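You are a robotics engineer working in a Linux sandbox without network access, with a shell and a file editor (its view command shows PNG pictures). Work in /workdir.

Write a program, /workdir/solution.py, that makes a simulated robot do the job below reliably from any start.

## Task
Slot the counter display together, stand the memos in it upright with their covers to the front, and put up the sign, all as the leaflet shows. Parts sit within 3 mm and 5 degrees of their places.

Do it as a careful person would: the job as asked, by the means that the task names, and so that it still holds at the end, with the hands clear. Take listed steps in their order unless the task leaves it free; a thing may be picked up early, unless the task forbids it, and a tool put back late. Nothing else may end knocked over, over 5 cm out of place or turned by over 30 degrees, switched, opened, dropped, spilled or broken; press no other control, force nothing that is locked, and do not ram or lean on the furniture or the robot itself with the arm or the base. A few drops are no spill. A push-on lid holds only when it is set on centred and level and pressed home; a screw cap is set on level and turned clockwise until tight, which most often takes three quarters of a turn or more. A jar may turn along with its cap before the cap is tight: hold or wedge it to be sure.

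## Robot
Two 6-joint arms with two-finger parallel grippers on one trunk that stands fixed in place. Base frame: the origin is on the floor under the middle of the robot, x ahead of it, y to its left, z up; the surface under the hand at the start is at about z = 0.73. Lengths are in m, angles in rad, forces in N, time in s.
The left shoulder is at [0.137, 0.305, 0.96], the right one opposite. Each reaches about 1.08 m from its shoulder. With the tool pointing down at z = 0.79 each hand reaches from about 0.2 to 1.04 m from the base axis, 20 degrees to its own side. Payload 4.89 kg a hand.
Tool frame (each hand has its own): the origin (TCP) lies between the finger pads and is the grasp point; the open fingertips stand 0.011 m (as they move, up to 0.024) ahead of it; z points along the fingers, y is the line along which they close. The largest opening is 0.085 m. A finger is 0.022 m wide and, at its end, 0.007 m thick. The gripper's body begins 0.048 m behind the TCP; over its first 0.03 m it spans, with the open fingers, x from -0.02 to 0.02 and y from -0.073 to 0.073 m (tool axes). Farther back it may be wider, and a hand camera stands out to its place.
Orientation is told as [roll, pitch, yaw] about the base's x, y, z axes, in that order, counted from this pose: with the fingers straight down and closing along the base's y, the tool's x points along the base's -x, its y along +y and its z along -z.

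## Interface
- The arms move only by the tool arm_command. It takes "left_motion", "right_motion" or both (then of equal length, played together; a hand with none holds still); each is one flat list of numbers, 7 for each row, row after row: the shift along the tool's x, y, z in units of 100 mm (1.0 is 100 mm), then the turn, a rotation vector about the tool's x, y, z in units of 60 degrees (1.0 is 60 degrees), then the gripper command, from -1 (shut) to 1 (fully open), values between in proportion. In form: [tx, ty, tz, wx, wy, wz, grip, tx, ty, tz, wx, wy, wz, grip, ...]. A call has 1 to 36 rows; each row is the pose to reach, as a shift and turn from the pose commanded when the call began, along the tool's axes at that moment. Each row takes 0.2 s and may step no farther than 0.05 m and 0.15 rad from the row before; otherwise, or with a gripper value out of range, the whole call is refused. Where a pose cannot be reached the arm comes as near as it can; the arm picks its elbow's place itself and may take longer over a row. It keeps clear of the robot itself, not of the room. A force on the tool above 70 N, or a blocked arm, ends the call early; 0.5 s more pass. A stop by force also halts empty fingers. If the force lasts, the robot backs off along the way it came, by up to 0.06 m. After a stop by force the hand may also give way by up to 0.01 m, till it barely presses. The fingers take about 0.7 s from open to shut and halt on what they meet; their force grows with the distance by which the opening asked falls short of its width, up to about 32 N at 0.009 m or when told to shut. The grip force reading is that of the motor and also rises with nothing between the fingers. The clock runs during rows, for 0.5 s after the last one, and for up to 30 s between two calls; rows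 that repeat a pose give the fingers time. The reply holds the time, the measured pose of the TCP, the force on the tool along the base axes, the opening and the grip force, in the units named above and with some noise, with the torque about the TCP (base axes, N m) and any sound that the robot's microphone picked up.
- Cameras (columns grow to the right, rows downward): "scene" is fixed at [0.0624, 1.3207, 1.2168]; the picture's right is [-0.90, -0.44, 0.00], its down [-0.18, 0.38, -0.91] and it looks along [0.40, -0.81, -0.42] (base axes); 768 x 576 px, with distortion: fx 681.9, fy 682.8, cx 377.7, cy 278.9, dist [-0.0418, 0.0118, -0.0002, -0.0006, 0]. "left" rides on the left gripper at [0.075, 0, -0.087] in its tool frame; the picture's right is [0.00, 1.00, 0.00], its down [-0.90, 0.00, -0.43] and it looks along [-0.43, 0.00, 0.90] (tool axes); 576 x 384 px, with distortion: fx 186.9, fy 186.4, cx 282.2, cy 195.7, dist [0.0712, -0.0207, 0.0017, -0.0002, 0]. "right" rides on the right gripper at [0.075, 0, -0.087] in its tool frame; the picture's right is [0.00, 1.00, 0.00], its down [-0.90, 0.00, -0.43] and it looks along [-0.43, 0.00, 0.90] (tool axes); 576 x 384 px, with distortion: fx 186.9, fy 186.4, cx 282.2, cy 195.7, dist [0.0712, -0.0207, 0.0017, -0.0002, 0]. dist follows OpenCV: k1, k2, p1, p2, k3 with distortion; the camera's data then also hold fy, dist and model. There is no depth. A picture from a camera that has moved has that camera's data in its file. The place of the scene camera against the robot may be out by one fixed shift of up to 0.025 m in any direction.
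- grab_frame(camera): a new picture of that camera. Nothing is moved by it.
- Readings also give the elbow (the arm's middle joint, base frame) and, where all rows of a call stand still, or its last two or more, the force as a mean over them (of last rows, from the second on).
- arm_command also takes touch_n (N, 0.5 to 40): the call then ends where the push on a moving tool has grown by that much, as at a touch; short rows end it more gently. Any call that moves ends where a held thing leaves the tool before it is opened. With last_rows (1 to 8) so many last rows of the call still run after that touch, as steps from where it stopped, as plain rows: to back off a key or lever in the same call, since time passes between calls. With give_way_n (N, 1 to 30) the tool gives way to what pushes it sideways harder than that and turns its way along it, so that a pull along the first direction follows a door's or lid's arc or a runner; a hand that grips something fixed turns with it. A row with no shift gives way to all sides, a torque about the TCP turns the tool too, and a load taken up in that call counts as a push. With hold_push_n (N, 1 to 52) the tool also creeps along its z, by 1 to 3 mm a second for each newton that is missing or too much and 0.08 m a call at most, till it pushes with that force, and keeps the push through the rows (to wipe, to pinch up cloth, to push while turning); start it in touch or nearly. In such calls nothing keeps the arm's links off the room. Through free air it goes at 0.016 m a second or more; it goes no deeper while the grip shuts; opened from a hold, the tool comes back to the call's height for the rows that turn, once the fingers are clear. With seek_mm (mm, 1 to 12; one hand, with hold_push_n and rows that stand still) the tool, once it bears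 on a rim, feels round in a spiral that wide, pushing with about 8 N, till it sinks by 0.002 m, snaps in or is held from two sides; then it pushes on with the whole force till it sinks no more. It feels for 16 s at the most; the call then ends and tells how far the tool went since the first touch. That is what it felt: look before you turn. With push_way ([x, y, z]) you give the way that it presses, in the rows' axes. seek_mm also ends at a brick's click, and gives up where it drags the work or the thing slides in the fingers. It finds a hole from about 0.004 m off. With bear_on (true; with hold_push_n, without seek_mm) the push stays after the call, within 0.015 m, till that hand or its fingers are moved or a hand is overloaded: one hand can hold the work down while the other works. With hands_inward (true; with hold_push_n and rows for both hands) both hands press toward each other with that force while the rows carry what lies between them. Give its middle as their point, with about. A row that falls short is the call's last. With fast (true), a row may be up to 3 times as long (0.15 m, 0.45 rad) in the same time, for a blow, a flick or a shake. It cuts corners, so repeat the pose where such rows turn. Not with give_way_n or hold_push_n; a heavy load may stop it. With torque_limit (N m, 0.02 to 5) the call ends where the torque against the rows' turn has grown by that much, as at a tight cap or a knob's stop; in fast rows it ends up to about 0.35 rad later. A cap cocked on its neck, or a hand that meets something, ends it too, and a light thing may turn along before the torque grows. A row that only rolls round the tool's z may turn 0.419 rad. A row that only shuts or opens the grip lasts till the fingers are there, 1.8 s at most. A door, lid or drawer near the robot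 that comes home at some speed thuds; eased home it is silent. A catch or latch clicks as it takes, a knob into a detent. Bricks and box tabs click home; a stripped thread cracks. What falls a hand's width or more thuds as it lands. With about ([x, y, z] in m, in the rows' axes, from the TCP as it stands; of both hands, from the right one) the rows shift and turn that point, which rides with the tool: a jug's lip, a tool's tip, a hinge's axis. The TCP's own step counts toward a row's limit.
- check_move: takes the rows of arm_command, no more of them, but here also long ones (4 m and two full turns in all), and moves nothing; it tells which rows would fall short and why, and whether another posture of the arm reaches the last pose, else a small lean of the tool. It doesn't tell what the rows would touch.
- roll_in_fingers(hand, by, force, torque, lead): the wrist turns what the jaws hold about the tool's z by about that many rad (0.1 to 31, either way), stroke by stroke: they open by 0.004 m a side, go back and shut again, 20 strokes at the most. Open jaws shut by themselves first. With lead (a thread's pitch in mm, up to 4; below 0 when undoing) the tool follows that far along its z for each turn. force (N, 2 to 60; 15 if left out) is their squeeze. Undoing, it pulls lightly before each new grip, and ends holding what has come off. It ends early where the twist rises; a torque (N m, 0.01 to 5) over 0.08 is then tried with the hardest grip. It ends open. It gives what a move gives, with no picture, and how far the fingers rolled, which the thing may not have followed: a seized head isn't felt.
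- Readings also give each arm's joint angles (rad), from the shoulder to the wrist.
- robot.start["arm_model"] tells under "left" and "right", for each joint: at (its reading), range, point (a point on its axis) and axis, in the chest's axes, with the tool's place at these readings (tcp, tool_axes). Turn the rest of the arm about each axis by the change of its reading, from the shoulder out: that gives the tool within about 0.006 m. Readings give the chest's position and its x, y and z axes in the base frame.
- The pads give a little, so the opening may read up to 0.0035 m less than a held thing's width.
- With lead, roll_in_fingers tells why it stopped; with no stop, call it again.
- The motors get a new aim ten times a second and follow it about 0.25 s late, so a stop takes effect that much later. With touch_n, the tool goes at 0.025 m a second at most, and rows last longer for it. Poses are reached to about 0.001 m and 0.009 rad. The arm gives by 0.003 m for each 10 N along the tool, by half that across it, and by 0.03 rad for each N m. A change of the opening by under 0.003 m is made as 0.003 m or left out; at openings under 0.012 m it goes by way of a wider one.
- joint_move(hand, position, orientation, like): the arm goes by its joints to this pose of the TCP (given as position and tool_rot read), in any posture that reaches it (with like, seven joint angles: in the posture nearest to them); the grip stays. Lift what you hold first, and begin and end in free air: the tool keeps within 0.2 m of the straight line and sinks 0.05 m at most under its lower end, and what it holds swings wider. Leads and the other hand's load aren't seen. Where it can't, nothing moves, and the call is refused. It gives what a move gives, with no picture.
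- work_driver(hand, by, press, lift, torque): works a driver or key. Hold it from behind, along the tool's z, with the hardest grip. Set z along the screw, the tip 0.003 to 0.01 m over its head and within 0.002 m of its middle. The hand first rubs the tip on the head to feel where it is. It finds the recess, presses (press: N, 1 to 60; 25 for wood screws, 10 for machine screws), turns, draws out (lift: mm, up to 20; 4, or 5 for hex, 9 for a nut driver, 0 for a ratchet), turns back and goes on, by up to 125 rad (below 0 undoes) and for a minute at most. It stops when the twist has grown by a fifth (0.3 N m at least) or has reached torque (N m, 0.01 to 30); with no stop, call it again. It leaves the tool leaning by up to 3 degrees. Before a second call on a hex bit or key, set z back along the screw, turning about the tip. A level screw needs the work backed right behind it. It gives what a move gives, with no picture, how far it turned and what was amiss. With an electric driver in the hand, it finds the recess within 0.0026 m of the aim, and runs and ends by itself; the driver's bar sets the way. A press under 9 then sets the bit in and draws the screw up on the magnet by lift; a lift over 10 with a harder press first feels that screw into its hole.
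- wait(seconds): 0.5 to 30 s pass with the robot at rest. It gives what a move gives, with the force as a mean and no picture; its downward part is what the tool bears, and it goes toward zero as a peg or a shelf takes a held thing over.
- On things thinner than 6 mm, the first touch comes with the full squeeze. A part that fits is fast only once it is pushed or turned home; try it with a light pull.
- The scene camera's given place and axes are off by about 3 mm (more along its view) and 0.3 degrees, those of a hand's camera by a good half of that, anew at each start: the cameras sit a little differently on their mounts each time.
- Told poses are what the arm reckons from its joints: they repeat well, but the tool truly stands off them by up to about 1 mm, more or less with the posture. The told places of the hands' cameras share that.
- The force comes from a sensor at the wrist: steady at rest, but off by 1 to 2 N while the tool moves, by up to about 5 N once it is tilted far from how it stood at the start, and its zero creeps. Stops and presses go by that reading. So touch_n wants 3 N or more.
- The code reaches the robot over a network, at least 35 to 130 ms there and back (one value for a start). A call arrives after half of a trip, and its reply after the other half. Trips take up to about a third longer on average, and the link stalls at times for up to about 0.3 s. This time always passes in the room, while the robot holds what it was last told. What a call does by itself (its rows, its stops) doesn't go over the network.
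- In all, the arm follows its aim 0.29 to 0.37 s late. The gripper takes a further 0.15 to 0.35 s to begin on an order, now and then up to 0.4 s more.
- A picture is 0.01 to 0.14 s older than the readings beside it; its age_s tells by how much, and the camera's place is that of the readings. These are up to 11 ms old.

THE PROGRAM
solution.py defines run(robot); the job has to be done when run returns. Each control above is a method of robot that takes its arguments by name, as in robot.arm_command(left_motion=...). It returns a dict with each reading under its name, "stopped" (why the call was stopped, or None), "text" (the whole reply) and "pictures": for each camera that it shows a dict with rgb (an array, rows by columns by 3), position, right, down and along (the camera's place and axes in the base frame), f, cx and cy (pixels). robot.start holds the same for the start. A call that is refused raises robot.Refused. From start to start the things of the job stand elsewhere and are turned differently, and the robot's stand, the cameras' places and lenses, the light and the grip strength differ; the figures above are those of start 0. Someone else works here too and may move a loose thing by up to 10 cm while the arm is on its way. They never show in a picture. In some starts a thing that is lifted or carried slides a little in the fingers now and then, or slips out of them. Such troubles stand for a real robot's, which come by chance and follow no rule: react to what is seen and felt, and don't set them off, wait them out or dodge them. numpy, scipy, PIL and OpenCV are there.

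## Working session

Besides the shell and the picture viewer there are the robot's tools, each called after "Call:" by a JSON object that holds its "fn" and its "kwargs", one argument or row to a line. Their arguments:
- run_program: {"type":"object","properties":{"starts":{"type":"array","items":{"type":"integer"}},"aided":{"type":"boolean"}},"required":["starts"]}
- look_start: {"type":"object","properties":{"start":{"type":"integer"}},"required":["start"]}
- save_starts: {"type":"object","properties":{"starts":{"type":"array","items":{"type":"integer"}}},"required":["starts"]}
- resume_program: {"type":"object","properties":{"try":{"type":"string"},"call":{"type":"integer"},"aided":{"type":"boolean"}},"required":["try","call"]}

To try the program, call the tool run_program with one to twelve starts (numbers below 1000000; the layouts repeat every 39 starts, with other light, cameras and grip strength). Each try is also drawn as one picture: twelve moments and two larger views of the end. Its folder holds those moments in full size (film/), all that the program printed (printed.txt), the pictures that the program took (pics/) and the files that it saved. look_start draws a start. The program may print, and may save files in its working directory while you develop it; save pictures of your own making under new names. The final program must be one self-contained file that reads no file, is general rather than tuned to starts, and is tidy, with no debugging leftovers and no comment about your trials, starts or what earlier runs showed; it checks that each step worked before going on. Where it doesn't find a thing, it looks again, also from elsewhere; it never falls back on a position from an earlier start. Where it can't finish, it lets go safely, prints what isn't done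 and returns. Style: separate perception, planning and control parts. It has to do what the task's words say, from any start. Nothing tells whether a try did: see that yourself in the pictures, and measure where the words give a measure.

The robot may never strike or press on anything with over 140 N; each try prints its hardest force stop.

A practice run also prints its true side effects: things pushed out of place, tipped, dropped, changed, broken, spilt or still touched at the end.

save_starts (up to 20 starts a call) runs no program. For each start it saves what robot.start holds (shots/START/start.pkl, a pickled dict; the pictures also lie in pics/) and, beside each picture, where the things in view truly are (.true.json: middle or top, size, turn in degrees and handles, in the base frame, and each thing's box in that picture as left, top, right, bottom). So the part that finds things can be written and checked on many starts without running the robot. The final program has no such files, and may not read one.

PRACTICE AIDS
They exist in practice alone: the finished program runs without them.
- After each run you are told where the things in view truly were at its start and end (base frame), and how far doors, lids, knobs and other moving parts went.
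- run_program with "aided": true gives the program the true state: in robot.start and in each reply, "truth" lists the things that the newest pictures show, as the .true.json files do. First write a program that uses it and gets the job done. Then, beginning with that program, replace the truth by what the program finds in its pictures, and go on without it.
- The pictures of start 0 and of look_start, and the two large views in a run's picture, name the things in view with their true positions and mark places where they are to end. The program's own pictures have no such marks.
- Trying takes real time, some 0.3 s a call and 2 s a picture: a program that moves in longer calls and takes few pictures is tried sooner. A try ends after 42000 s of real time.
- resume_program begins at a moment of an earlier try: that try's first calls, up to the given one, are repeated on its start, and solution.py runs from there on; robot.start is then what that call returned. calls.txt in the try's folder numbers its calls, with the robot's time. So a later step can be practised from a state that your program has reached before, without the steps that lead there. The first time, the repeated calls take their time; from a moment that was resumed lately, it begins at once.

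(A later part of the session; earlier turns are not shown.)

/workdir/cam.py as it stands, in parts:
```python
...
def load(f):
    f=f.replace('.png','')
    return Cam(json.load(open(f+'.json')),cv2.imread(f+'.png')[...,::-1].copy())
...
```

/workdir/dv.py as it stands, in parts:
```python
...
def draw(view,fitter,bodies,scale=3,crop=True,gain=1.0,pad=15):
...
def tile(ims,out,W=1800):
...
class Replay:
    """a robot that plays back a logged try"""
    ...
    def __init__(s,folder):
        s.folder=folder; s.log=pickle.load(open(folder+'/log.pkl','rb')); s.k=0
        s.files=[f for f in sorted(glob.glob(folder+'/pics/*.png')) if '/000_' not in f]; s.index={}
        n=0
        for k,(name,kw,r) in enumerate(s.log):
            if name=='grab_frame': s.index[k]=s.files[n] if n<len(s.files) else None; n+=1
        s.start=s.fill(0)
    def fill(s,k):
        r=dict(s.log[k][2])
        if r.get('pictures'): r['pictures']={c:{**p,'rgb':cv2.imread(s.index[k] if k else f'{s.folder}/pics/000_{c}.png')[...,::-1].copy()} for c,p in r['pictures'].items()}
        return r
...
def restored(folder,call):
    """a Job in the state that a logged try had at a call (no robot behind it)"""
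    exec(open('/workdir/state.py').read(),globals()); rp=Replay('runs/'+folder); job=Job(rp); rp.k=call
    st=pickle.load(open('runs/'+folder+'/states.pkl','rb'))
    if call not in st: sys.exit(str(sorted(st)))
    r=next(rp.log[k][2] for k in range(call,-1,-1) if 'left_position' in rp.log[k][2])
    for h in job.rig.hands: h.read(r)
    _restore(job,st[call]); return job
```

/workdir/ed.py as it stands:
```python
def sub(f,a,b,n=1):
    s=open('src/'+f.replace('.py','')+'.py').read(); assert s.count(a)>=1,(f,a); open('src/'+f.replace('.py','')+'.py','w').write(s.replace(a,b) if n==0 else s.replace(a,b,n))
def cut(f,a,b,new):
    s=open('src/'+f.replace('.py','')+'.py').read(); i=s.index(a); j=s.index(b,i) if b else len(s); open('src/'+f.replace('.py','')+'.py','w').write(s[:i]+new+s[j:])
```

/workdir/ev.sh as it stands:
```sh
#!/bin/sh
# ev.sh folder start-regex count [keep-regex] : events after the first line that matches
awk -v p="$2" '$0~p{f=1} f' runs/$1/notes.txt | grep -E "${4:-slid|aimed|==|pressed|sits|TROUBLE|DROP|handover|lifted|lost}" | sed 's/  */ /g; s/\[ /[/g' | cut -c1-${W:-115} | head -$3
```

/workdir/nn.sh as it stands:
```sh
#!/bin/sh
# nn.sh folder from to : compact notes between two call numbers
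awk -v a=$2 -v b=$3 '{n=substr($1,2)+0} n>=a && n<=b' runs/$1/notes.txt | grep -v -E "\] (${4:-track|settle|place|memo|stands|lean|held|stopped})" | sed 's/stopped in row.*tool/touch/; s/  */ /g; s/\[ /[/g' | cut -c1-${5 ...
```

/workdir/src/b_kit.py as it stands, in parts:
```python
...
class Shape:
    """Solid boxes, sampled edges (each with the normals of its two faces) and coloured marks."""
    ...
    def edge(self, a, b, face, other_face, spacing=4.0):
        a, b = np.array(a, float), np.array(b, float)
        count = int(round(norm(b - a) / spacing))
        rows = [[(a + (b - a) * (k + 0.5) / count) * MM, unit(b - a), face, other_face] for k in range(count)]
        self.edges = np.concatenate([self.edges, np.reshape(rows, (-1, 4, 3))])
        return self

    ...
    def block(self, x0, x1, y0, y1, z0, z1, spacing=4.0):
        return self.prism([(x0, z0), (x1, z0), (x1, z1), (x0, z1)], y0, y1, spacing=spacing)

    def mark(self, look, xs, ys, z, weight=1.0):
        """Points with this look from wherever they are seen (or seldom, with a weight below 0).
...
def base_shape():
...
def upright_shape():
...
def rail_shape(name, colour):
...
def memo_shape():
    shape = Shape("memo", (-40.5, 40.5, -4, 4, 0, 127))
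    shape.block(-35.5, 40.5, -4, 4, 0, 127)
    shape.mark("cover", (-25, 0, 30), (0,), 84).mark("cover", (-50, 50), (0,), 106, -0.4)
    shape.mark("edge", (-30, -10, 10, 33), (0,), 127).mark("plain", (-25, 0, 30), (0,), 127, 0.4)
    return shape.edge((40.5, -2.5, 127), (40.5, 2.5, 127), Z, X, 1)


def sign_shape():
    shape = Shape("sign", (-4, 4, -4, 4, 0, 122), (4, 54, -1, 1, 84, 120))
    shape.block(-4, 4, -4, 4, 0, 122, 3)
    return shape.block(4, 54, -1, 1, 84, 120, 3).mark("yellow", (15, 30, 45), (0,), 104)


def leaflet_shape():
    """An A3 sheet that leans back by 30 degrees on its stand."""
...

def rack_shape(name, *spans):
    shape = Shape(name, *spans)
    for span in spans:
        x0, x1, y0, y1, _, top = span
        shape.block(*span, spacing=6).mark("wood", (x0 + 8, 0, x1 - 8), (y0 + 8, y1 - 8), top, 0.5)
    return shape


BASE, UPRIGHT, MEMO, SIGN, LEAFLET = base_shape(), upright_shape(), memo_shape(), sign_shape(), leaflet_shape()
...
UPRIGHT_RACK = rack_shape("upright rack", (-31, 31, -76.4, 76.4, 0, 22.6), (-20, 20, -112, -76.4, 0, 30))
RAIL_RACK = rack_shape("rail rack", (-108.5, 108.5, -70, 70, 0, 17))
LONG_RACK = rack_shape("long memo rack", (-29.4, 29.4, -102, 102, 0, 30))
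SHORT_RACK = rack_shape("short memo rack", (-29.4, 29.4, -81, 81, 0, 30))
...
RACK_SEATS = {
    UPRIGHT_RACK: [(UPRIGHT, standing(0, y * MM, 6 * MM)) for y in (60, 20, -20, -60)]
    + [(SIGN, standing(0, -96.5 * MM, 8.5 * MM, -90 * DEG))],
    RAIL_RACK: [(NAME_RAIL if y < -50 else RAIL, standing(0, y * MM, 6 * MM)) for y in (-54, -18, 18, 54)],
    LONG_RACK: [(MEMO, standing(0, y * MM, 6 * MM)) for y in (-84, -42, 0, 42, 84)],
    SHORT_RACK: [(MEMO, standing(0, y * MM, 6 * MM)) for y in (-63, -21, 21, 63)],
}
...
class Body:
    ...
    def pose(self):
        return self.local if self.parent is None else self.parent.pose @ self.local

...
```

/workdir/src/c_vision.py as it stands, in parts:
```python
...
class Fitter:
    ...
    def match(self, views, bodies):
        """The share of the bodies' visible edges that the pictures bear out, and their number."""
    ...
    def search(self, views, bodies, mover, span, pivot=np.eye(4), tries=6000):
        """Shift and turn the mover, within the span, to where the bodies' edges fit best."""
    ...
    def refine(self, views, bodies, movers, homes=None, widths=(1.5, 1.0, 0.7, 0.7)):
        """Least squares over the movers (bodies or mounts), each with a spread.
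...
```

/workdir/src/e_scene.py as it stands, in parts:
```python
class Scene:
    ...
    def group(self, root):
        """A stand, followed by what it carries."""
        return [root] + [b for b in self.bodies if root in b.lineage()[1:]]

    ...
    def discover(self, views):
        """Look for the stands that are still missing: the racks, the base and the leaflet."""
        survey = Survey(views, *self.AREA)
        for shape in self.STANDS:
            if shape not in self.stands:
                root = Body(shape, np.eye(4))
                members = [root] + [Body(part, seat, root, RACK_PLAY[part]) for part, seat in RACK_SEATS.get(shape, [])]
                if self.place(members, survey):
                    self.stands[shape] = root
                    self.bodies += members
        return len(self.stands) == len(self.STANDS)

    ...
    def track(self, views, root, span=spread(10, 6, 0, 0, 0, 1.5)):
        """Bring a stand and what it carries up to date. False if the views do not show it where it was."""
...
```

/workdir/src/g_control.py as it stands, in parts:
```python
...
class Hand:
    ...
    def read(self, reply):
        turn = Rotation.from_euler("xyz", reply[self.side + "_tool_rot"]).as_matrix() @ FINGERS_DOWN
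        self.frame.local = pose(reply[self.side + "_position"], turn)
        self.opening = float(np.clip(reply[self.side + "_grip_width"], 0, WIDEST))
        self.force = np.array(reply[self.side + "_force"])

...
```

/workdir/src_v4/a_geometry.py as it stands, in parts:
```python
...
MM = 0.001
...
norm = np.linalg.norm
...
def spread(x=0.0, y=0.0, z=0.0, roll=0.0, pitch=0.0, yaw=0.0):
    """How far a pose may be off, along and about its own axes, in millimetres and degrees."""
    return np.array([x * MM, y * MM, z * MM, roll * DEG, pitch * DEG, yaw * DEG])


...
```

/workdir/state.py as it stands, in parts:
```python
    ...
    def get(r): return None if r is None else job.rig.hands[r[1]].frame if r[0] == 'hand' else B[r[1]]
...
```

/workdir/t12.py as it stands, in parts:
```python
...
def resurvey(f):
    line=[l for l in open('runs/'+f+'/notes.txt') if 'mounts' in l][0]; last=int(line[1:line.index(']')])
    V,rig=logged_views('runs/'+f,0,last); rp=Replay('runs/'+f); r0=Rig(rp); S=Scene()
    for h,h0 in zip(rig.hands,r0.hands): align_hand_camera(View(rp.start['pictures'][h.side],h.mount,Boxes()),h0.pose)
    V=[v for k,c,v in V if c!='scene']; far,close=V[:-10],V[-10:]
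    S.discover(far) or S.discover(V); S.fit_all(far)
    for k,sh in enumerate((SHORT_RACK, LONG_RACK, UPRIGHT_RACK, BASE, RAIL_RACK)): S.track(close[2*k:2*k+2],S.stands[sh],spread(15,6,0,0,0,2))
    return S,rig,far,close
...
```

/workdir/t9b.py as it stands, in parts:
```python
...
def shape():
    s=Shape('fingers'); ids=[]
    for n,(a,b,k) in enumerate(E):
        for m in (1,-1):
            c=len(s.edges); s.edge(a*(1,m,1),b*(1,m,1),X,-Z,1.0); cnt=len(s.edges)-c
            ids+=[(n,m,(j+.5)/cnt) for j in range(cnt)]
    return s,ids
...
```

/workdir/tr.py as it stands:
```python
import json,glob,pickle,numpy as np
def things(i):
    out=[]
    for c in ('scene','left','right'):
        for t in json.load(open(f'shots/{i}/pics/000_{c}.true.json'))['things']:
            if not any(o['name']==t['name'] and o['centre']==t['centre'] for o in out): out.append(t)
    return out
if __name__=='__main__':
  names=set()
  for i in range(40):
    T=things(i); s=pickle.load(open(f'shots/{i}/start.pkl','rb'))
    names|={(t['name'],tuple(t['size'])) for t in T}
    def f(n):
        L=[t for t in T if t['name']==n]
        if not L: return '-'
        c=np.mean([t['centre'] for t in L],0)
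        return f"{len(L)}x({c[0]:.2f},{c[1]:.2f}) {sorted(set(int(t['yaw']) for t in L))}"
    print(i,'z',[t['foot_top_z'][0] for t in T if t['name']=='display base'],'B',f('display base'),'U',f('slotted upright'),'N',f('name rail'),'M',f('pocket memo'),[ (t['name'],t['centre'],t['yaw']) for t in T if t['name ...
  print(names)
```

```bash
cd /workdir && cat > t15.py <<'E'
from dv import *
import dv
job=restored('015_start157',446); S=job.scene; rig=job.rig; rp=rig.robot; root=S.stands[RAIL_RACK]; ims=[]
print([(k,rp.log[k][0],rp.log[k][1].get('camera')) for k in range(447,453)])
def view(k,firm=True):
    r=next(rp.log[j][2] for j in range(k,-1,-1) if 'left_position' in rp.log[j][2])
    for h in rig.hands: h.read(r)
    (c,p),=rp.fill(k)['pictures'].items(); p['cx']+=.5; p['cy']+=.5
    return rig.view({h.side:h for h in rig.hands}.get(c),p,firm and c!='scene')
for k in (449,452):
    v=view(k); ims.append(draw(v,S.fitter,S.group(root),scale=2)); S.track([v],root); ims.append(draw(v,S.fitter,S.group(root),scale=2))
tile(ims,'v/a.jpg',W=1400)
E
python3 t15.py
```

```text
[(447, 'arm_command', None), (448, 'arm_command', None), (449, 'grab_frame', 'left'), (450, 'grab_frame', 'scene'), (451, 'arm_command', None), (452, 'grab_frame', 'left')]
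track rail rack 0.15997051054169176 79 [ 1.02  4.38 -0.07] | 0.2991089384489045 204 [-0.  0.  0.]
lost rail rack 0.15997051054169176 79
track rail rack 0.23977730540050893 66 [-11.41   1.5    1.45] | 0.32200847744412464 168 [-0.  -0.   0.1]
lost rail rack 0.23977730540050893 66
```

View /workdir/v/a.jpg

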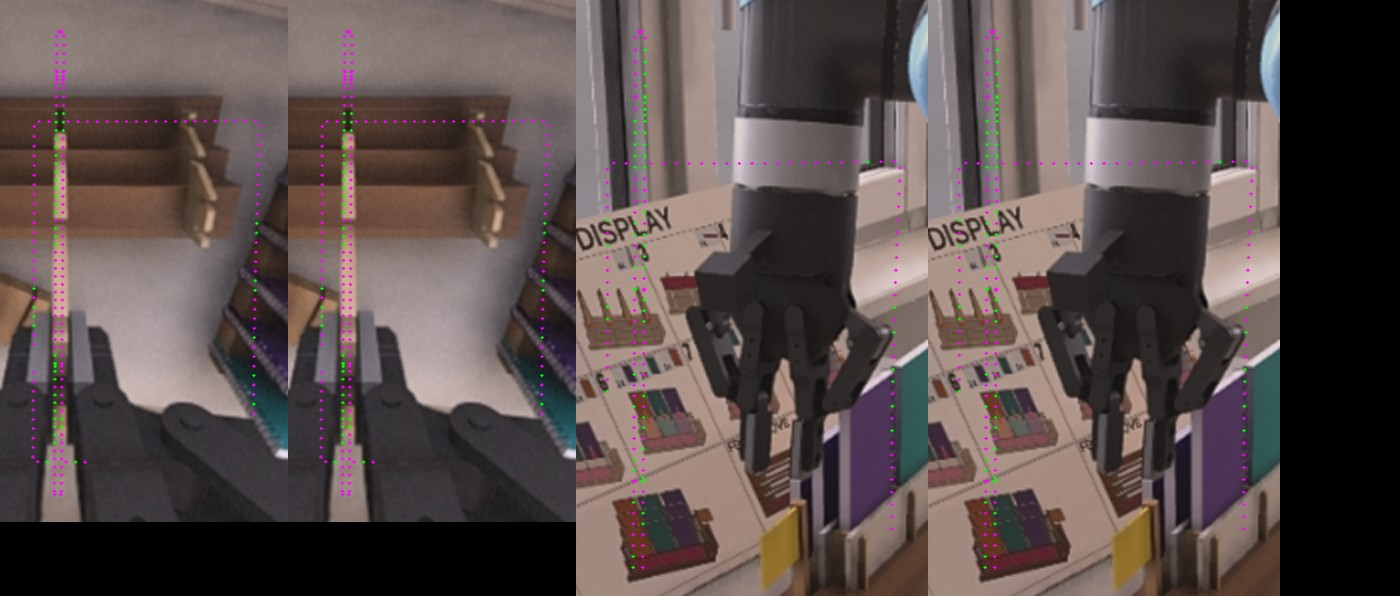

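```bash
cd /workdir && ls runs/015_start157/pics | grep png | sed -n '1,6p;100,104p' | tr '\n' ' '; sed -i "s#sorted(glob.glob(folder+'/pics/\*.png'))#sorted(glob.glob(folder+'/pics/*.png'),key=lambda f:int(f.split('/')[-1].split('_')[0]))#" dv.py && python3 t15.py
```

```text
000_left.png 000_right.png 000_scene.png 007_right.png 010_right.png 012_right.png 1138_right.png 1139_scene.png 113_scene.png 1144_left.png 1145_right.png [(447, 'arm_command', None), (448, 'arm_command', None), (449, 'grab_frame', 'left'), (450, 'grab_frame', 'scene'), (451, 'arm_command', None), (452, 'grab_frame', 'left')]
track rail rack 0.35177217781582326 94 [ 1.31 -2.38  0.04] | 0.6305756096236573 226 [-0.   0.   0.4]
lost rail rack 0.35177217781582326 94
track rail rack 0.14755687990602917 76 [ 1.31 -2.74  0.04] | 0.5363705198769756 193 [-0.   0.   0.4]
lost rail rack 0.14755687990602917 76
```

View /workdir/v/a.jpg

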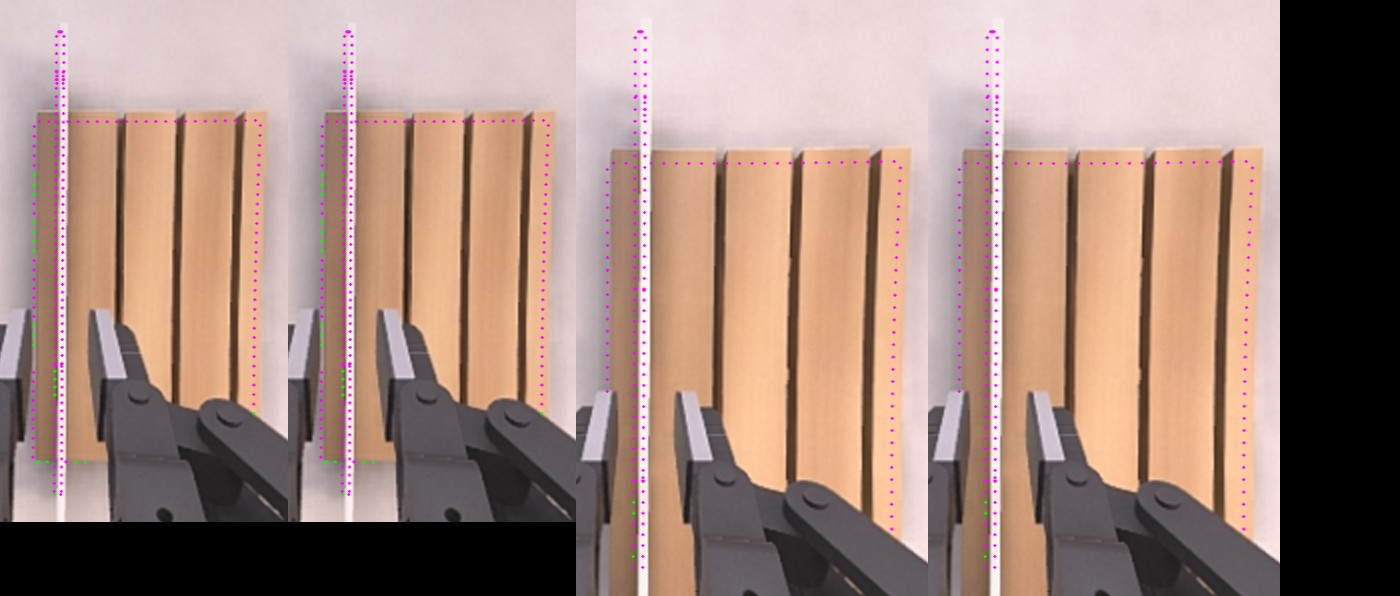

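```bash
cd /workdir && cat >> dv.py <<'E'

def view_at(job,k,firm=True,old=False):
    rig=job.rig; rp=rig.robot
    r=next(rp.log[j][2] for j in range(k,-1,-1) if 'left_position' in rp.log[j][2])
    for h in rig.hands: h.read(r)
    (c,p),=rp.fill(k)['pictures'].items()
    if old: p['cx']+=.5; p['cy']+=.5
    return rig.view({h.side:h for h in rig.hands}.get(c),p,firm and c!='scene')
E
cat > t15.py <<'E'
from dv import *
import dv,re
for f in sys.argv[1:]:
  st=pickle.load(open('runs/'+f+'/states.pkl','rb')); L=open('runs/'+f+'/notes.txt').read().split('\n'); out=[]
  for i,l in enumerate(L):
    if re.search(r'\] lean',l):
        k=int(l[1:l.index(']')]); name=[x for x in L[:i] if '==' in x][-1]
        if 'rail' not in name and 'upright 1' not in name and 'orange memo of row 1' not in name: continue
        job=restored(f,max(s for s in st if s<k)); S=job.scene; v=view_at(job,k,old=True)
        root=min([S.stands[s] for s in (RAIL_RACK,UPRIGHT_RACK,LONG_RACK,SHORT_RACK)],key=lambda b:norm((b.pose-v.pose)[:2,3])) if 'rail' not in name else S.stands[RAIL_RACK]; g=S.group(root)
        S.fitter.search([v],g,root,spread(10,6,8,0,0,1.5),tries=30000); S.fitter.refine([v],g,{root:spread(3,3,3,0,0,1)})
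        out.append('%s z%.1f %.2f r%.2f'%(root.shape.name[:2],(root.pose[2,3]-.73)*1000,S.fitter.match([v],[root]).share,norm(v.pose[:2,3]-[.137,.305*np.sign(1 if 'left' in name else -1)])))
  print(f,*out,sep=' | ')
E
python3 t15.py 015_start157 015_start163 015_start159 015_start156 015_start158 015_start168; python3 - <<'E'
from tr import things
import numpy as np
for n in ('name rail','display base','slotted upright','pocket memo'):
    print(n,{(round(t['centre'][2],4),*np.round(t['size'],4)) for i in range(39) for t in things(i) if t['name']==n})
E
```

```text
015_start157 | up z0.4 0.56 r0.75 | ra z1.6 0.52 r0.85 | ra z0.5 0.61 r0.85 | ra z0.8 0.56 r0.86 | ra z2.5 0.65 r0.88 | ra z3.9 0.70 r0.89 | ra z1.5 0.93 r0.72 | lo z0.3 0.59 r0.53
015_start163 | up z1.2 0.50 r0.71 | ra z-2.4 0.20 r0.88 | ra z-10.5 0.22 r0.87 | ra z3.0 0.50 r0.89 | ra z2.2 0.50 r0.89 | lo z-0.9 0.08 r0.50
015_start159 | up z0.8 0.60 r0.64 | ra z0.6 0.64 r0.89 | ra z2.1 0.68 r0.92 | ra z0.0 0.53 r0.92 | ra z2.2 0.61 r0.90 | lo z0.9 0.69 r0.60
015_start156 | up z1.0 0.68 r0.36 | ra z1.3 0.67 r0.61 | ra z0.2 0.43 r0.71 | ra z0.6 0.52 r0.64 | ra z2.7 0.61 r0.68 | lo z0.7 0.53 r0.36
015_start158 | up z0.4 0.69 r0.32 | ra z1.0 0.55 r0.57 | ra z0.2 0.51 r0.63 | ra z0.4 0.56 r0.59 | ra z2.8 0.55 r0.61 | lo z0.6 0.64 r0.44
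015_start168 | up z0.4 0.44 r0.70 | ra z1.4 0.10 r0.88
name rail {(0.756, np.float64(0.288), np.float64(0.004), np.float64(0.04))}
display base {(0.766, np.float64(0.328), np.float64(0.089), np.float64(0.072))}
slotted upright {(0.789, np.float64(0.004), np.float64(0.073), np.float64(0.106))}
pocket memo {(0.799, np.float64(0.081), np.float64(0.008), np.float64(0.127))}
```

```bash
cd /workdir && cat > t16.py <<'E'
"""calibrate rack sizes on close views"""
from dv import *
import dv,re
dv.note=lambda *a:None
which=sys.argv[1]; RACK={'rail':RAIL_RACK,'up':UPRIGHT_RACK,'long':LONG_RACK,'short':SHORT_RACK}[which]
D=[]
for f in ('015_start157','015_start159','015_start156','015_start158','015_start167'):
  st=pickle.load(open('runs/'+f+'/states.pkl','rb')); L=open('runs/'+f+'/notes.txt').read().split('\n'); rp=Replay('runs/'+f)
  for i,l in enumerate(L):
    if re.search(r'\] lean',l):
        k=int(l[1:l.index(']')]); tr=[x for x in L[:i] if 'track' in x][-1]
        if RACK.name not in tr: continue
        for kk in (k, max(j for j in rp.index if j<k and rp.log[j][1]['camera']!='scene')):
            job=restored(f,max(s for s in st if s<k)); S=job.scene; v=view_at(job,kk,old=True); root=S.stands[RACK]; g=S.group(root)
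            if len(g)>3: continue
            S.fitter.search([v],g,root,spread(10,6,0,0,0,1.5)); D.append((S,v,root,root.local))
print(len(D))
def make(p):
    l,w,h,s=p[:4]
    if which=='up': sh=rack_shape('r',(-l,l,-w,w,0,h),(-p[4],p[4],-p[5],-w,0,p[6]))
    else: sh=rack_shape('r',(-l,l,-w,w,0,h))
    for part,seat in RACK_SEATS[RACK]:
        if part is not SIGN:
            for sg in (-1,1): y=seat[1,3]/MM+sg*s; sh.edge((-l,y,h),(l,y,h),Z,Z,8)
    return sh
def score(p):
    sh=make(p); t=[]
    for S,v,root,T in D:
        root.shape=sh; root.local=T; S.fitter.refine([v],[root],{root:spread(3,3,.4,0,0,1)},widths=(2,1.2,.7)); t.append(S.fitter.match([v],[root]).share)
    return np.mean(t)
p=np.array({'rail':[108.5,70,17,2.4],'up':[31,76.4,22.6,2.4,20,112,30],'long':[29.4,102,30,4.5],'short':[29.4,81,30,4.5]}[which],float); best=score(p); print(best)
for step in (1.5,.8,.4):
    for rep in range(2):
        for k in range(len(p)):
            for sg in (1,-1):
                q=p.copy(); q[k]+=sg*step*(.4 if k==3 else 1); s=score(q)
                if s>best: best,p=s,q; break
    print(p,best,flush=True)
score(p); tile([draw(v,S.fitter,[root],scale=2) for S,v,root,T in D[1::max(1,len(D)//6)][:6]],'v/r_%s.jpg'%which,W=1300)
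E
(python3 t16.py rail > o1.txt 2>&1; python3 t16.py short >> o1.txt 2>&1) & (python3 t16.py up > o2.txt 2>&1; python3 t16.py long >> o2.txt 2>&1); wait; cat o1.txt o2.txt
```

```text
20
0.7455978594146636
[108.5  70.   18.5   2.4] 0.8054285153737867
[109.3  70.   19.3   2.4] 0.8203606960569095
[109.3  70.   18.9   2.4] 0.8211808541287251
16
0.75891260815223
[29.4 81.  30.   4.5] 0.75891260815223
[29.4 81.  30.   4.5] 0.75891260815223
[29.8 81.4 29.6  4.5] 0.767597416651029
18
0.7477022340606905
[ 31.   76.4  22.6   2.4  20.  112.   30. ] 0.7477022340606905
[ 31.8   76.4   21.8    2.08  20.   112.    30.  ] 0.7763611192113868
[ 31.8   76.4   21.8    2.24  20.   112.    30.4 ] 0.7798556035250974
16
0.7133721380314434
[ 29.4 102.   31.5   4.5] 0.7161250648766999
[ 29.4 102.   30.7   4.5] 0.7191256854718128
[ 29.8 102.4  30.3   4.5] 0.723642041492339
```

View /workdir/v/r_rail.jpg

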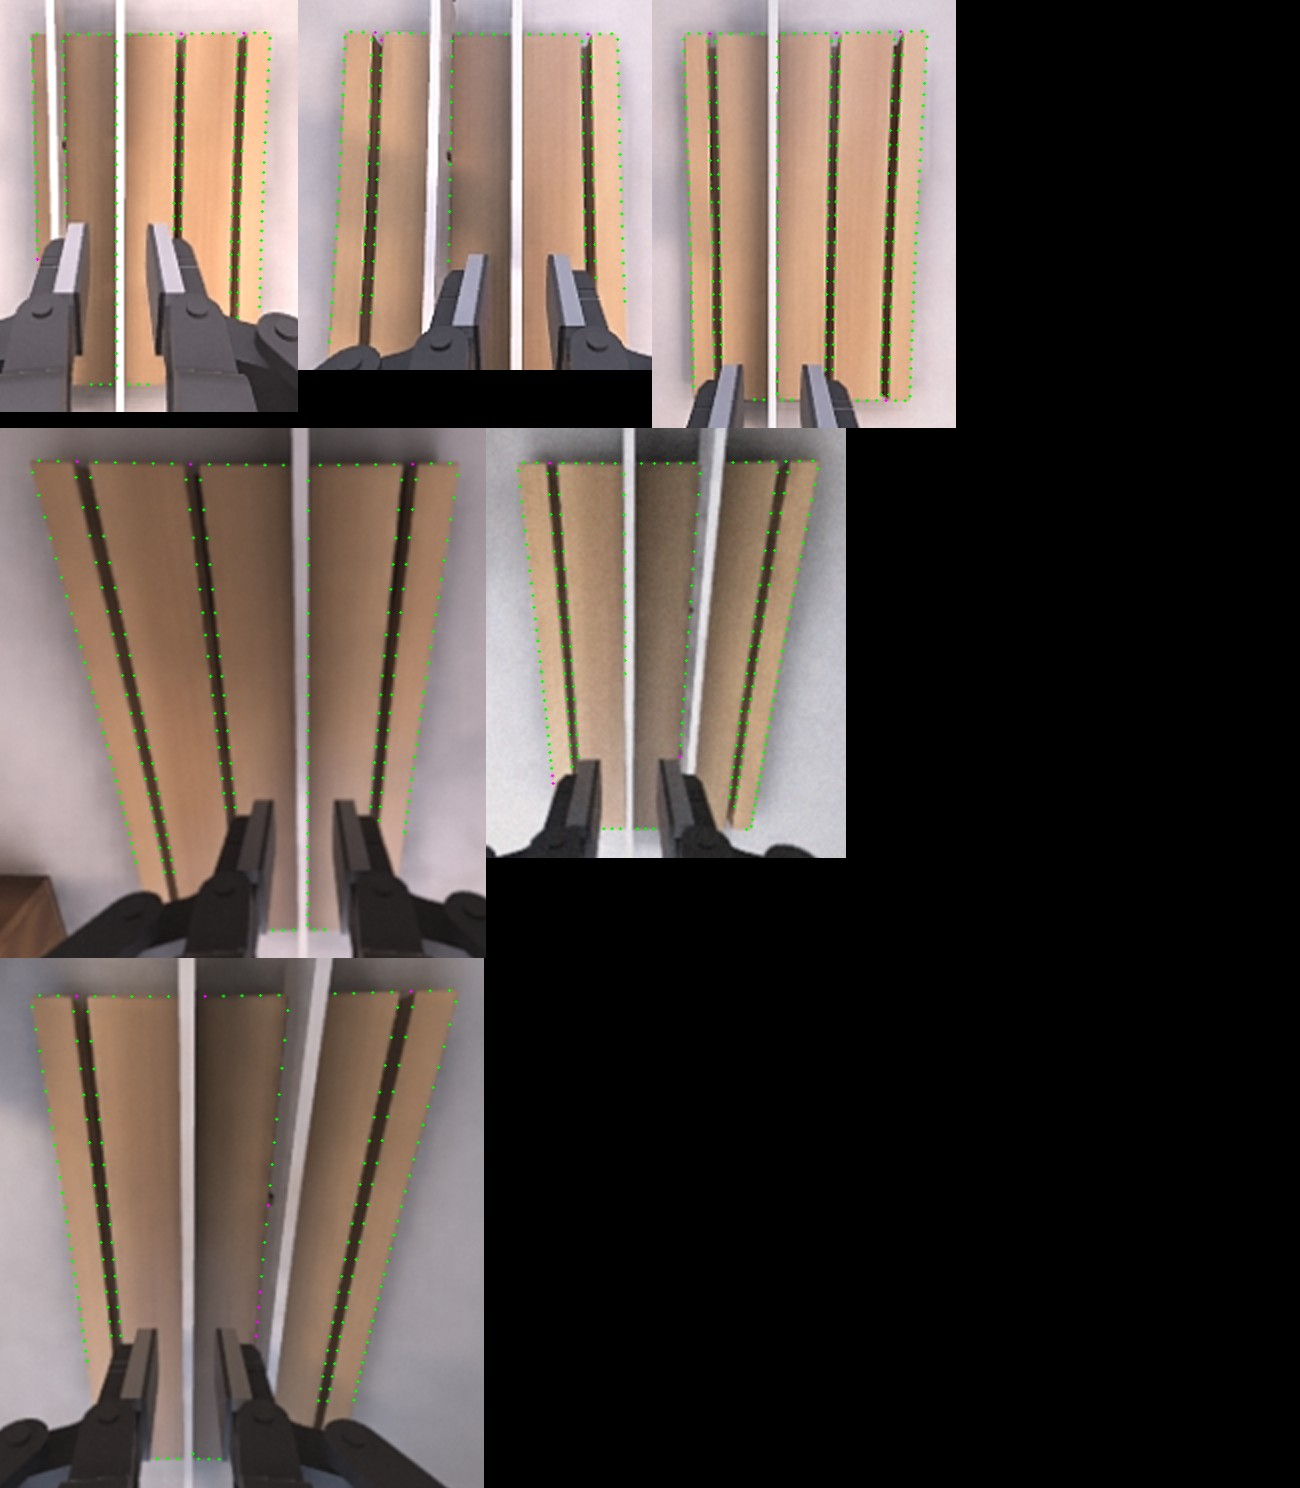

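```bash
cd /workdir && python3 - <<'E'
from ed import *
cut('b_kit','def rack_shape','RACK_PLAY','''def rack_shape(name, slots, width, *spans):
    """A wooden rack with slots of this width across its first block."""
    shape = Shape(name, *spans)
    for span in spans:
        x0, x1, y0, y1, _, top = span
        shape.block(*span, spacing=6).mark("wood", (x0 + 8, 0, x1 - 8), (y0 + 8, y1 - 8), top, 0.5)
    x0, x1, _, _, _, top = spans[0]
    for y, side in itertools.product(slots, (-0.5, 0.5)):
        shape.edge((x0, y + side * width, top), (x1, y + side * width, top), Z, Z, 8)
    return shape


BASE, UPRIGHT, MEMO, SIGN, LEAFLET = base_shape(), upright_shape(), memo_shape(), sign_shape(), leaflet_shape()
NAME_RAIL, RAIL = rail_shape("name rail", "crimson"), rail_shape("rail", "plain")
UPRIGHT_SLOTS, RAIL_SLOTS = (60, 20, -20, -60), (-54, -18, 18, 54)
LONG_SLOTS, SHORT_SLOTS = (-84, -42, 0, 42, 84), (-63, -21, 21, 63)
UPRIGHT_RACK = rack_shape("upright rack", UPRIGHT_SLOTS, 4.6, (-31.6, 31.6, -76.4, 76.4, 0, 22),
                          (-20, 20, -112, -76.4, 0, 30.2))
RAIL_RACK = rack_shape("rail rack", RAIL_SLOTS, 4.8, (-109.2, 109.2, -70, 70, 0, 18.8))
LONG_RACK = rack_shape("long memo rack", LONG_SLOTS, 9, (-29.8, 29.8, -102.4, 102.4, 0, 30))
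SHORT_RACK = rack_shape("short memo rack", SHORT_SLOTS, 9, (-29.8, 29.8, -81.4, 81.4, 0, 30))

''')
sub('b_kit','for y in (60, 20, -20, -60)]','for y in UPRIGHT_SLOTS]')
sub('b_kit','for y in (-54, -18, 18, 54)]','for y in RAIL_SLOTS]')
sub('b_kit','for y in (-84, -42, 0, 42, 84)]','for y in LONG_SLOTS]')
sub('b_kit','for y in (-63, -21, 21, 63)]','for y in SHORT_SLOTS]')
E
./nn.sh 015_start157 501 590 "settle|memo|held|track|locate|stands|watcher|STATE|stopped" 130 | head -40; for s in 156 158 163; do tail -60 runs/015_start$s/notes.txt | grep sits | tail -17 | awk '{$1="";$2="";print}' | sed 's/  */ /g; s/\[ /[/g' | cut -c1-60 | paste - - ; done
```

```text
[501] sits rail 0.76 [-1.32 0.3 19.87] 20.36 [0.56 -0.19 -0.01]
[504] pressed left 14 [22. 0. 63.66] True 1.30 [0. 0.1 1. ]
[509] sits rail 0.76 [-1.99 0.05 19.6 ] 20.42 [0.29 -0.32 0.09]
[512] pressed left 14 [22. -0. 63.66] True 1.32 [-0.2 0.5 0.8]
[516] sits rail 0.76 [-2.03 -0.03 19.54] 20.33 [0.26 -0.31 0.12]
[519] pressed left 14 [22. 0. 63.66] True 1.38 [-0.2 0.2 1.5]
[523] sits rail 0.76 [-2.02 -0.05 19.54] 20.35 [0.29 -0.32 0.13]
[526] pressed left 18 [22. 0. 63.66] True 1.68 [0. 0.5 0.9]
[530] sits rail 0.76 [-2.05 -0.13 19.47] 20.31 [0.33 -0.33 0.14]
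[533] pressed left 18 [22. 0. 63.66] True 1.65 [-0.7 -0.8 2.6]
[537] sits rail 0.76 [-2.03 -0.15 19.49] 20.30 [0.31 -0.32 0.14]
[540] pressed left 22 [22. -0. 63.66] True 1.93 [-0.1 0.7 1.4]
[544] sits rail 0.75 [-1.99 -0.1 19.48] 20.38 [0.3 -0.35 0.14]
[548] pressed left 26 [66. 0. 63.66] True 1.35 [-0.4 0.5 3. ]
[552] sits rail 0.76 [-2.02 -0.19 19.41] 20.09 [0.37 -0.27 0.18]
[556] pressed left 30 [22. 0. 63.66] True 1.83 [0.9 0.5 2.5]
[560] sits rail 0.75 [-2.07 -0.09 19.49] 20.34 [0.42 -0.34 0.13]
[560] TROUBLE rail 3 the part does not sit in its place
[562] == rail 3 left [0. 0. 47.85 0. 180. 0. ]
[568] lean [-0. 0.13 0. -0.4 -0.01 -0.06]
[572] gripped 4.10 [0.5 -0.3 1.6] [0.93 0.17 0.13 0.13 -0.34 -0.18]
[574] lifted [-0.2 0.1 -0.6] 0.80 768 0.80 747
[586] aimed (0, 0) [0.41 -0.05 0.33 0.05 -0.08 -0.12]
[590] slid False 28.00 [-0.42 -0.08 27.73 0.05 0.19 -0.12] [-0.3 -0.6 1.5] 0.97
 upright 0.65 [-0.32 -0.07 -0.63] -0.59 [0.31 -0.03 0. ]	 upright 0.67 [-0.07 -0.03 -0.73] -0.60 [0.24 0.26 0.03]
 upright 0.66 [0.13 -0.01 0.32] 0.40 [-0.3 0.17 -0.5 ]	 upright 0.57 [-0.09 0.26 1.32] 1.75 [-0.06 -0.53 -0.37]
 name rail 0.64 [0.35 0.06 -0.39] -0.35 [0.38 -0.01 -0.03]	 rail 0.77 [-0.35 -0.65 0.95] 1.54 [0.59 -0.23 0.01]
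 rail 0.56 [1.28 0.43 -0.39] -0.21 [-0.87 0.06 0.15]	 rail 0.75 [-0.52 -1.89 0.17] 0.77 [8. 0.05 -0.02]
 memo 0.68 [-1.44 1.48 -0.58] -0.38 [0.91 0.18 -0.17]	 memo 0.87 [-0.03 -1.43 5.53] 6.05 [1.63 0.53 -0.42]
 memo 0.79 [-1.19 0.79 0.99] 1.39 [0.81 -0.48 -0.28]	 memo 0.73 [-0.4 -0.65 -0.5 ] -0.34 [-0.11 -0.22 -0.14]
 memo 0.80 [-0.47 -0.75 3.81] 3.92 [0.7 -0.08 -0.43]	 memo 0.83 [-1.11 -0.3 1.27] 1.97 [0.98 -0.87 -0.66]
 memo 0.76 [0.07 -0.73 -0.02] 0.05 [-0.2 0.07 0.27]	 memo 0.77 [-0.34 -0.53 0.16] 0.21 [0.28 0.04 0.12]
 memo 0.73 [-0.74 -0.07 0.12] 0.28 [-0.46 -0.17 0.09]	
 upright 0.76 [-0.09 -0.11 0.08] 0.15 [0.4 0.11 -0.04]	 upright 0.67 [0.03 0. 0.19] 0.25 [0.29 0.09 -0.21]
 upright 0.65 [0.02 0.1 -0.05] -0.04 [-0.09 -0. -0.41]	 upright 0.71 [0.04 0.03 -0.09] -0.07 [-0.03 0.05 0.04]
 name rail 0.71 [-0.25 0.22 -0.6 ] 0.03 [-0.46 -0.24 0.06]	 rail 0.78 [0.2 0.07 0.53] 0.85 [-1.32 -0.11 -0.1 ]
 rail 0.72 [0.14 0.03 0.34] 0.38 [0.21 -0.01 -0.03]	 rail 0.75 [0.24 0.16 0.72] 0.77 [0.93 0.01 0.11]
 memo 0.75 [-0.73 1.53 0.18] 0.34 [0.58 -0.15 -0.08]	 memo 0.87 [-0.6 -1.07 4.81] 5.05 [1.54 0.17 0.55]
 memo 0.75 [0.54 0.52 0.47] 0.75 [0.25 -0.36 -0.11]	 memo 0.77 [-0.08 0.68 0.13] 0.24 [-0.22 0.14 0.2 ]
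 memo 0.82 [-0.09 0.74 -0.27] 0.01 [0.4 0.36 0.66]	 memo 0.79 [0.32 -0.54 0.05] 0.15 [0.76 0.07 0.9 ]
 memo 0.73 [-0.67 0.18 -0.18] 0.02 [0.22 -0.27 -0.35]	 memo 0.81 [-0.48 1.42 0.26] 0.67 [1.96 0.34 0.33]
 memo 0.76 [0.08 -1. 0.03] 0.12 [-0. 0.13 0.56]	
 upright 0.70 [-0.17 -0.05 0.28] 0.46 [0.23 0.37 -0.17]	 upright 0.63 [-0.34 0.08 -0.16] -0.12 [-0.09 -0.04 -0.14]
 upright 0.70 [-0.46 0.22 -0.6 ] -0.49 [-0.25 0.23 -0.04]	 upright 0.67 [0.48 0.08 -0.33] -0.29 [-0.09 -0.04 -0.04]
 name rail 0.72 [-0.07 0.01 -0.22] -0.10 [-0.78 0.04 -0.02]	 rail 0.78 [-0.17 -0.11 0.53] 0.55 [-0.26 -0. 0.08]
 rail 0.81 [-0.58 -0.07 0.03] 0.37 [0.84 0.12 -0.07]	 rail 0.57 [0.62 0.42 0.19] 0.28 [0.95 -0.02 -0.05]
 memo 0.85 [1. -0.26 0.48] 0.51 [-0.04 -0.04 -0.19]	 memo 0.86 [-0.16 -0.84 0.74] 0.84 [0.19 0.13 -0.25]
 memo 0.82 [-0.23 1.18 0.28] 0.52 [0.67 -0.26 -0.76]	 memo 0.87 [0.91 -0.42 0.41] 0.45 [-0.04 0.05 -0.47]
 memo 0.85 [-0.07 0.58 0.28] 0.46 [0.85 -0.17 -0.71]	 memo 0.83 [1.19 0.33 0.24] 0.41 [1.37 0.07 -0.01]
 memo 0.68 [0.46 -0.25 0. ] 0.10 [-0.28 0.1 -0.12]	 memo 0.77 [0.24 -0.41 0.08] 0.37 [-0. -0.41 0.01]
 memo 0.82 [0.29 0.34 0.16] 0.30 [0.35 0.17 -0.48]	
```

```bash
cd /workdir && for s in 156 158 159 163; do W=110 ./ev.sh 015_start$s "== sign" 7 "slid|aimed|sits|==|lean"; done; grep -c "" runs/015_start156/calls.txt; ls runs/015_start156
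```

```text
[775] == sign left [22. 0. 123.76 0. 180. 0. ]
[782] lean [0.65 -0.04 0. -0.17 3.18 -0.15]
[803] aimed (0, 0) [0.25 0.55 -0.11 0.29 -0.03 0.09]
[807] slid False 26.00 [-0.14 -0.12 26.59 0.26 -0.15 0.33] [0.7 1.1 0.4] 0.85
[811] slid True -4.00 [-0.17 -0.09 12.13 0.42 0.27 0.67] [0.9 2. 0.3] 1.03
[815] slid True -4.00 [-0.04 -0.04 12.13 0.4 0.33 0.84] [1.1 1.3 0.9] 0.44
[820] sits sign 0.73 [2.89 0.03 11.4 ] 12.07 [-0.28 1.89 0.23]
[777] == sign left [22. 0. 123.76 0. 180. 0. ]
[784] lean [0.47 -0. -0.04 -0.04 3.05 0.16]
[803] aimed (0, 0) [-0.44 -0.33 0.67 -0.35 -0.11 -0.06]
[807] slid False 26.00 [-0.33 0.32 26.06 -0.19 -0.02 -0.15] [-0.3 -0.5 0.5] 0.42
[811] slid True -4.00 [-0.23 0.24 12.25 -0.35 0.1 -0.1 ] [-0.5 -0.1 1.5] 0.38
[815] slid True -4.00 [-0.06 0.08 12.22 -0.35 0.07 -0.15] [-0.3 -0.2 1.5] 0.23
[820] sits sign 0.76 [2.73 -0.26 11.72] 12.56 [0.33 2.32 -0.12]
[747] == sign left [22. 0. 123.76 0. 180. 0. ]
[753] lean [0.35 -0.06 -0.01 -0.17 3.17 0.09]
[772] aimed (0, 0) [0.24 0.24 0.24 -0.01 0.19 -0.18]
[776] slid False 26.00 [0.27 0.2 25.55 -0.05 0.24 -0.08] [0. 0.6 0.1] 0.27
[780] slid True -4.00 [0.3 -0.06 12.42 -0.09 0.32 -0.16] [0.3 0.5 1.4] 0.54
[784] slid True -4.00 [0.59 0.19 12.34 -0.16 -0.11 -0.11] [0.4 0.7 0.9] 0.44
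[789] sits sign 0.80 [2.48 -0.14 11.62] 12.25 [-0. 1.83 -0.15]
[793] == sign right [22. 0. 123.76 180. -0. 0. ]
[799] lean [0.12 -0.32 -0.09 -0.33 3.24 -0.42]
[818] aimed (0, 0) [-0.41 0.17 -0.3 0.06 0.01 0.02]
[822] slid False 26.00 [-0.08 0.05 26.62 0.06 0.21 -0.06] [-0.4 0.6 0.9] 0.41
[826] slid True -4.00 [0.03 -0.43 11.48 -0.21 -0.1 -0.13] [0.2 -0.7 1.2] 0.50
[830] slid True -4.00 [-0.07 -0.33 11.37 -0.27 0.11 -0.18] [0.2 -0.2 0.9] 0.20
[835] sits sign 0.69 [2.44 -0.07 10.7 ] 11.43 [0.21 2.03 0.45]
1863
calls.txt
film
film.png
log.pkl
notes.txt
pics
printed.txt
solution.py
states.pkl
```

```bash
cd /workdir && python3 - <<'E'
import pickle,glob
for f in sorted(glob.glob('runs/01[0-5]_*/log.pkl')):
    L=pickle.load(open(f,'rb'))
    for k,(n,kw,r) in enumerate(L):
        if r.get('stopped') and 'left the' in str(r['stopped']):
            side='left' if 'left_motion' in kw else 'right'; p=[x for x in L[:k] if side+'_position' in x[2]][-1][2]
            print(f[5:17],k,len(kw[side+'_motion'])//7,r['stopped'][:70],round(r[side+'_position'][2]-p[side+'_position'][2],4),round(r['clock']-p['clock'],2),r['clock'],r[side+'_grip_width'],r[side+'_finger_force'])
E
```

```text
010_start10/ 650 9 stopped in row 6 (left hand): the held thing left the tool; the comman -0.105 2.0 862.0 0.0 25.1
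012_start132 162 5 stopped in row 5 (left hand): the held thing left the tool; the comman 0.0357 1.7 308.6 0.0 32.3
013_start157 191 5 stopped in row 5 (right hand): the held thing left the tool; the comma 0.0361 1.8 360.4 0.0 21.1
013_start157 684 16 stopped in row 12 (right hand): the held thing left the tool; the comm 0.1617 3.2 1258.2 0.0 20.7
013_start160 793 12 stopped in row 9 (left hand): the held thing left the tool; the comman 0.0998 2.6 1097.0 0.0 27.5
015_start157 255 5 stopped in row 5 (left hand): the held thing left the tool; the comman 0.0362 1.8 471.1 0.0 20.6
```

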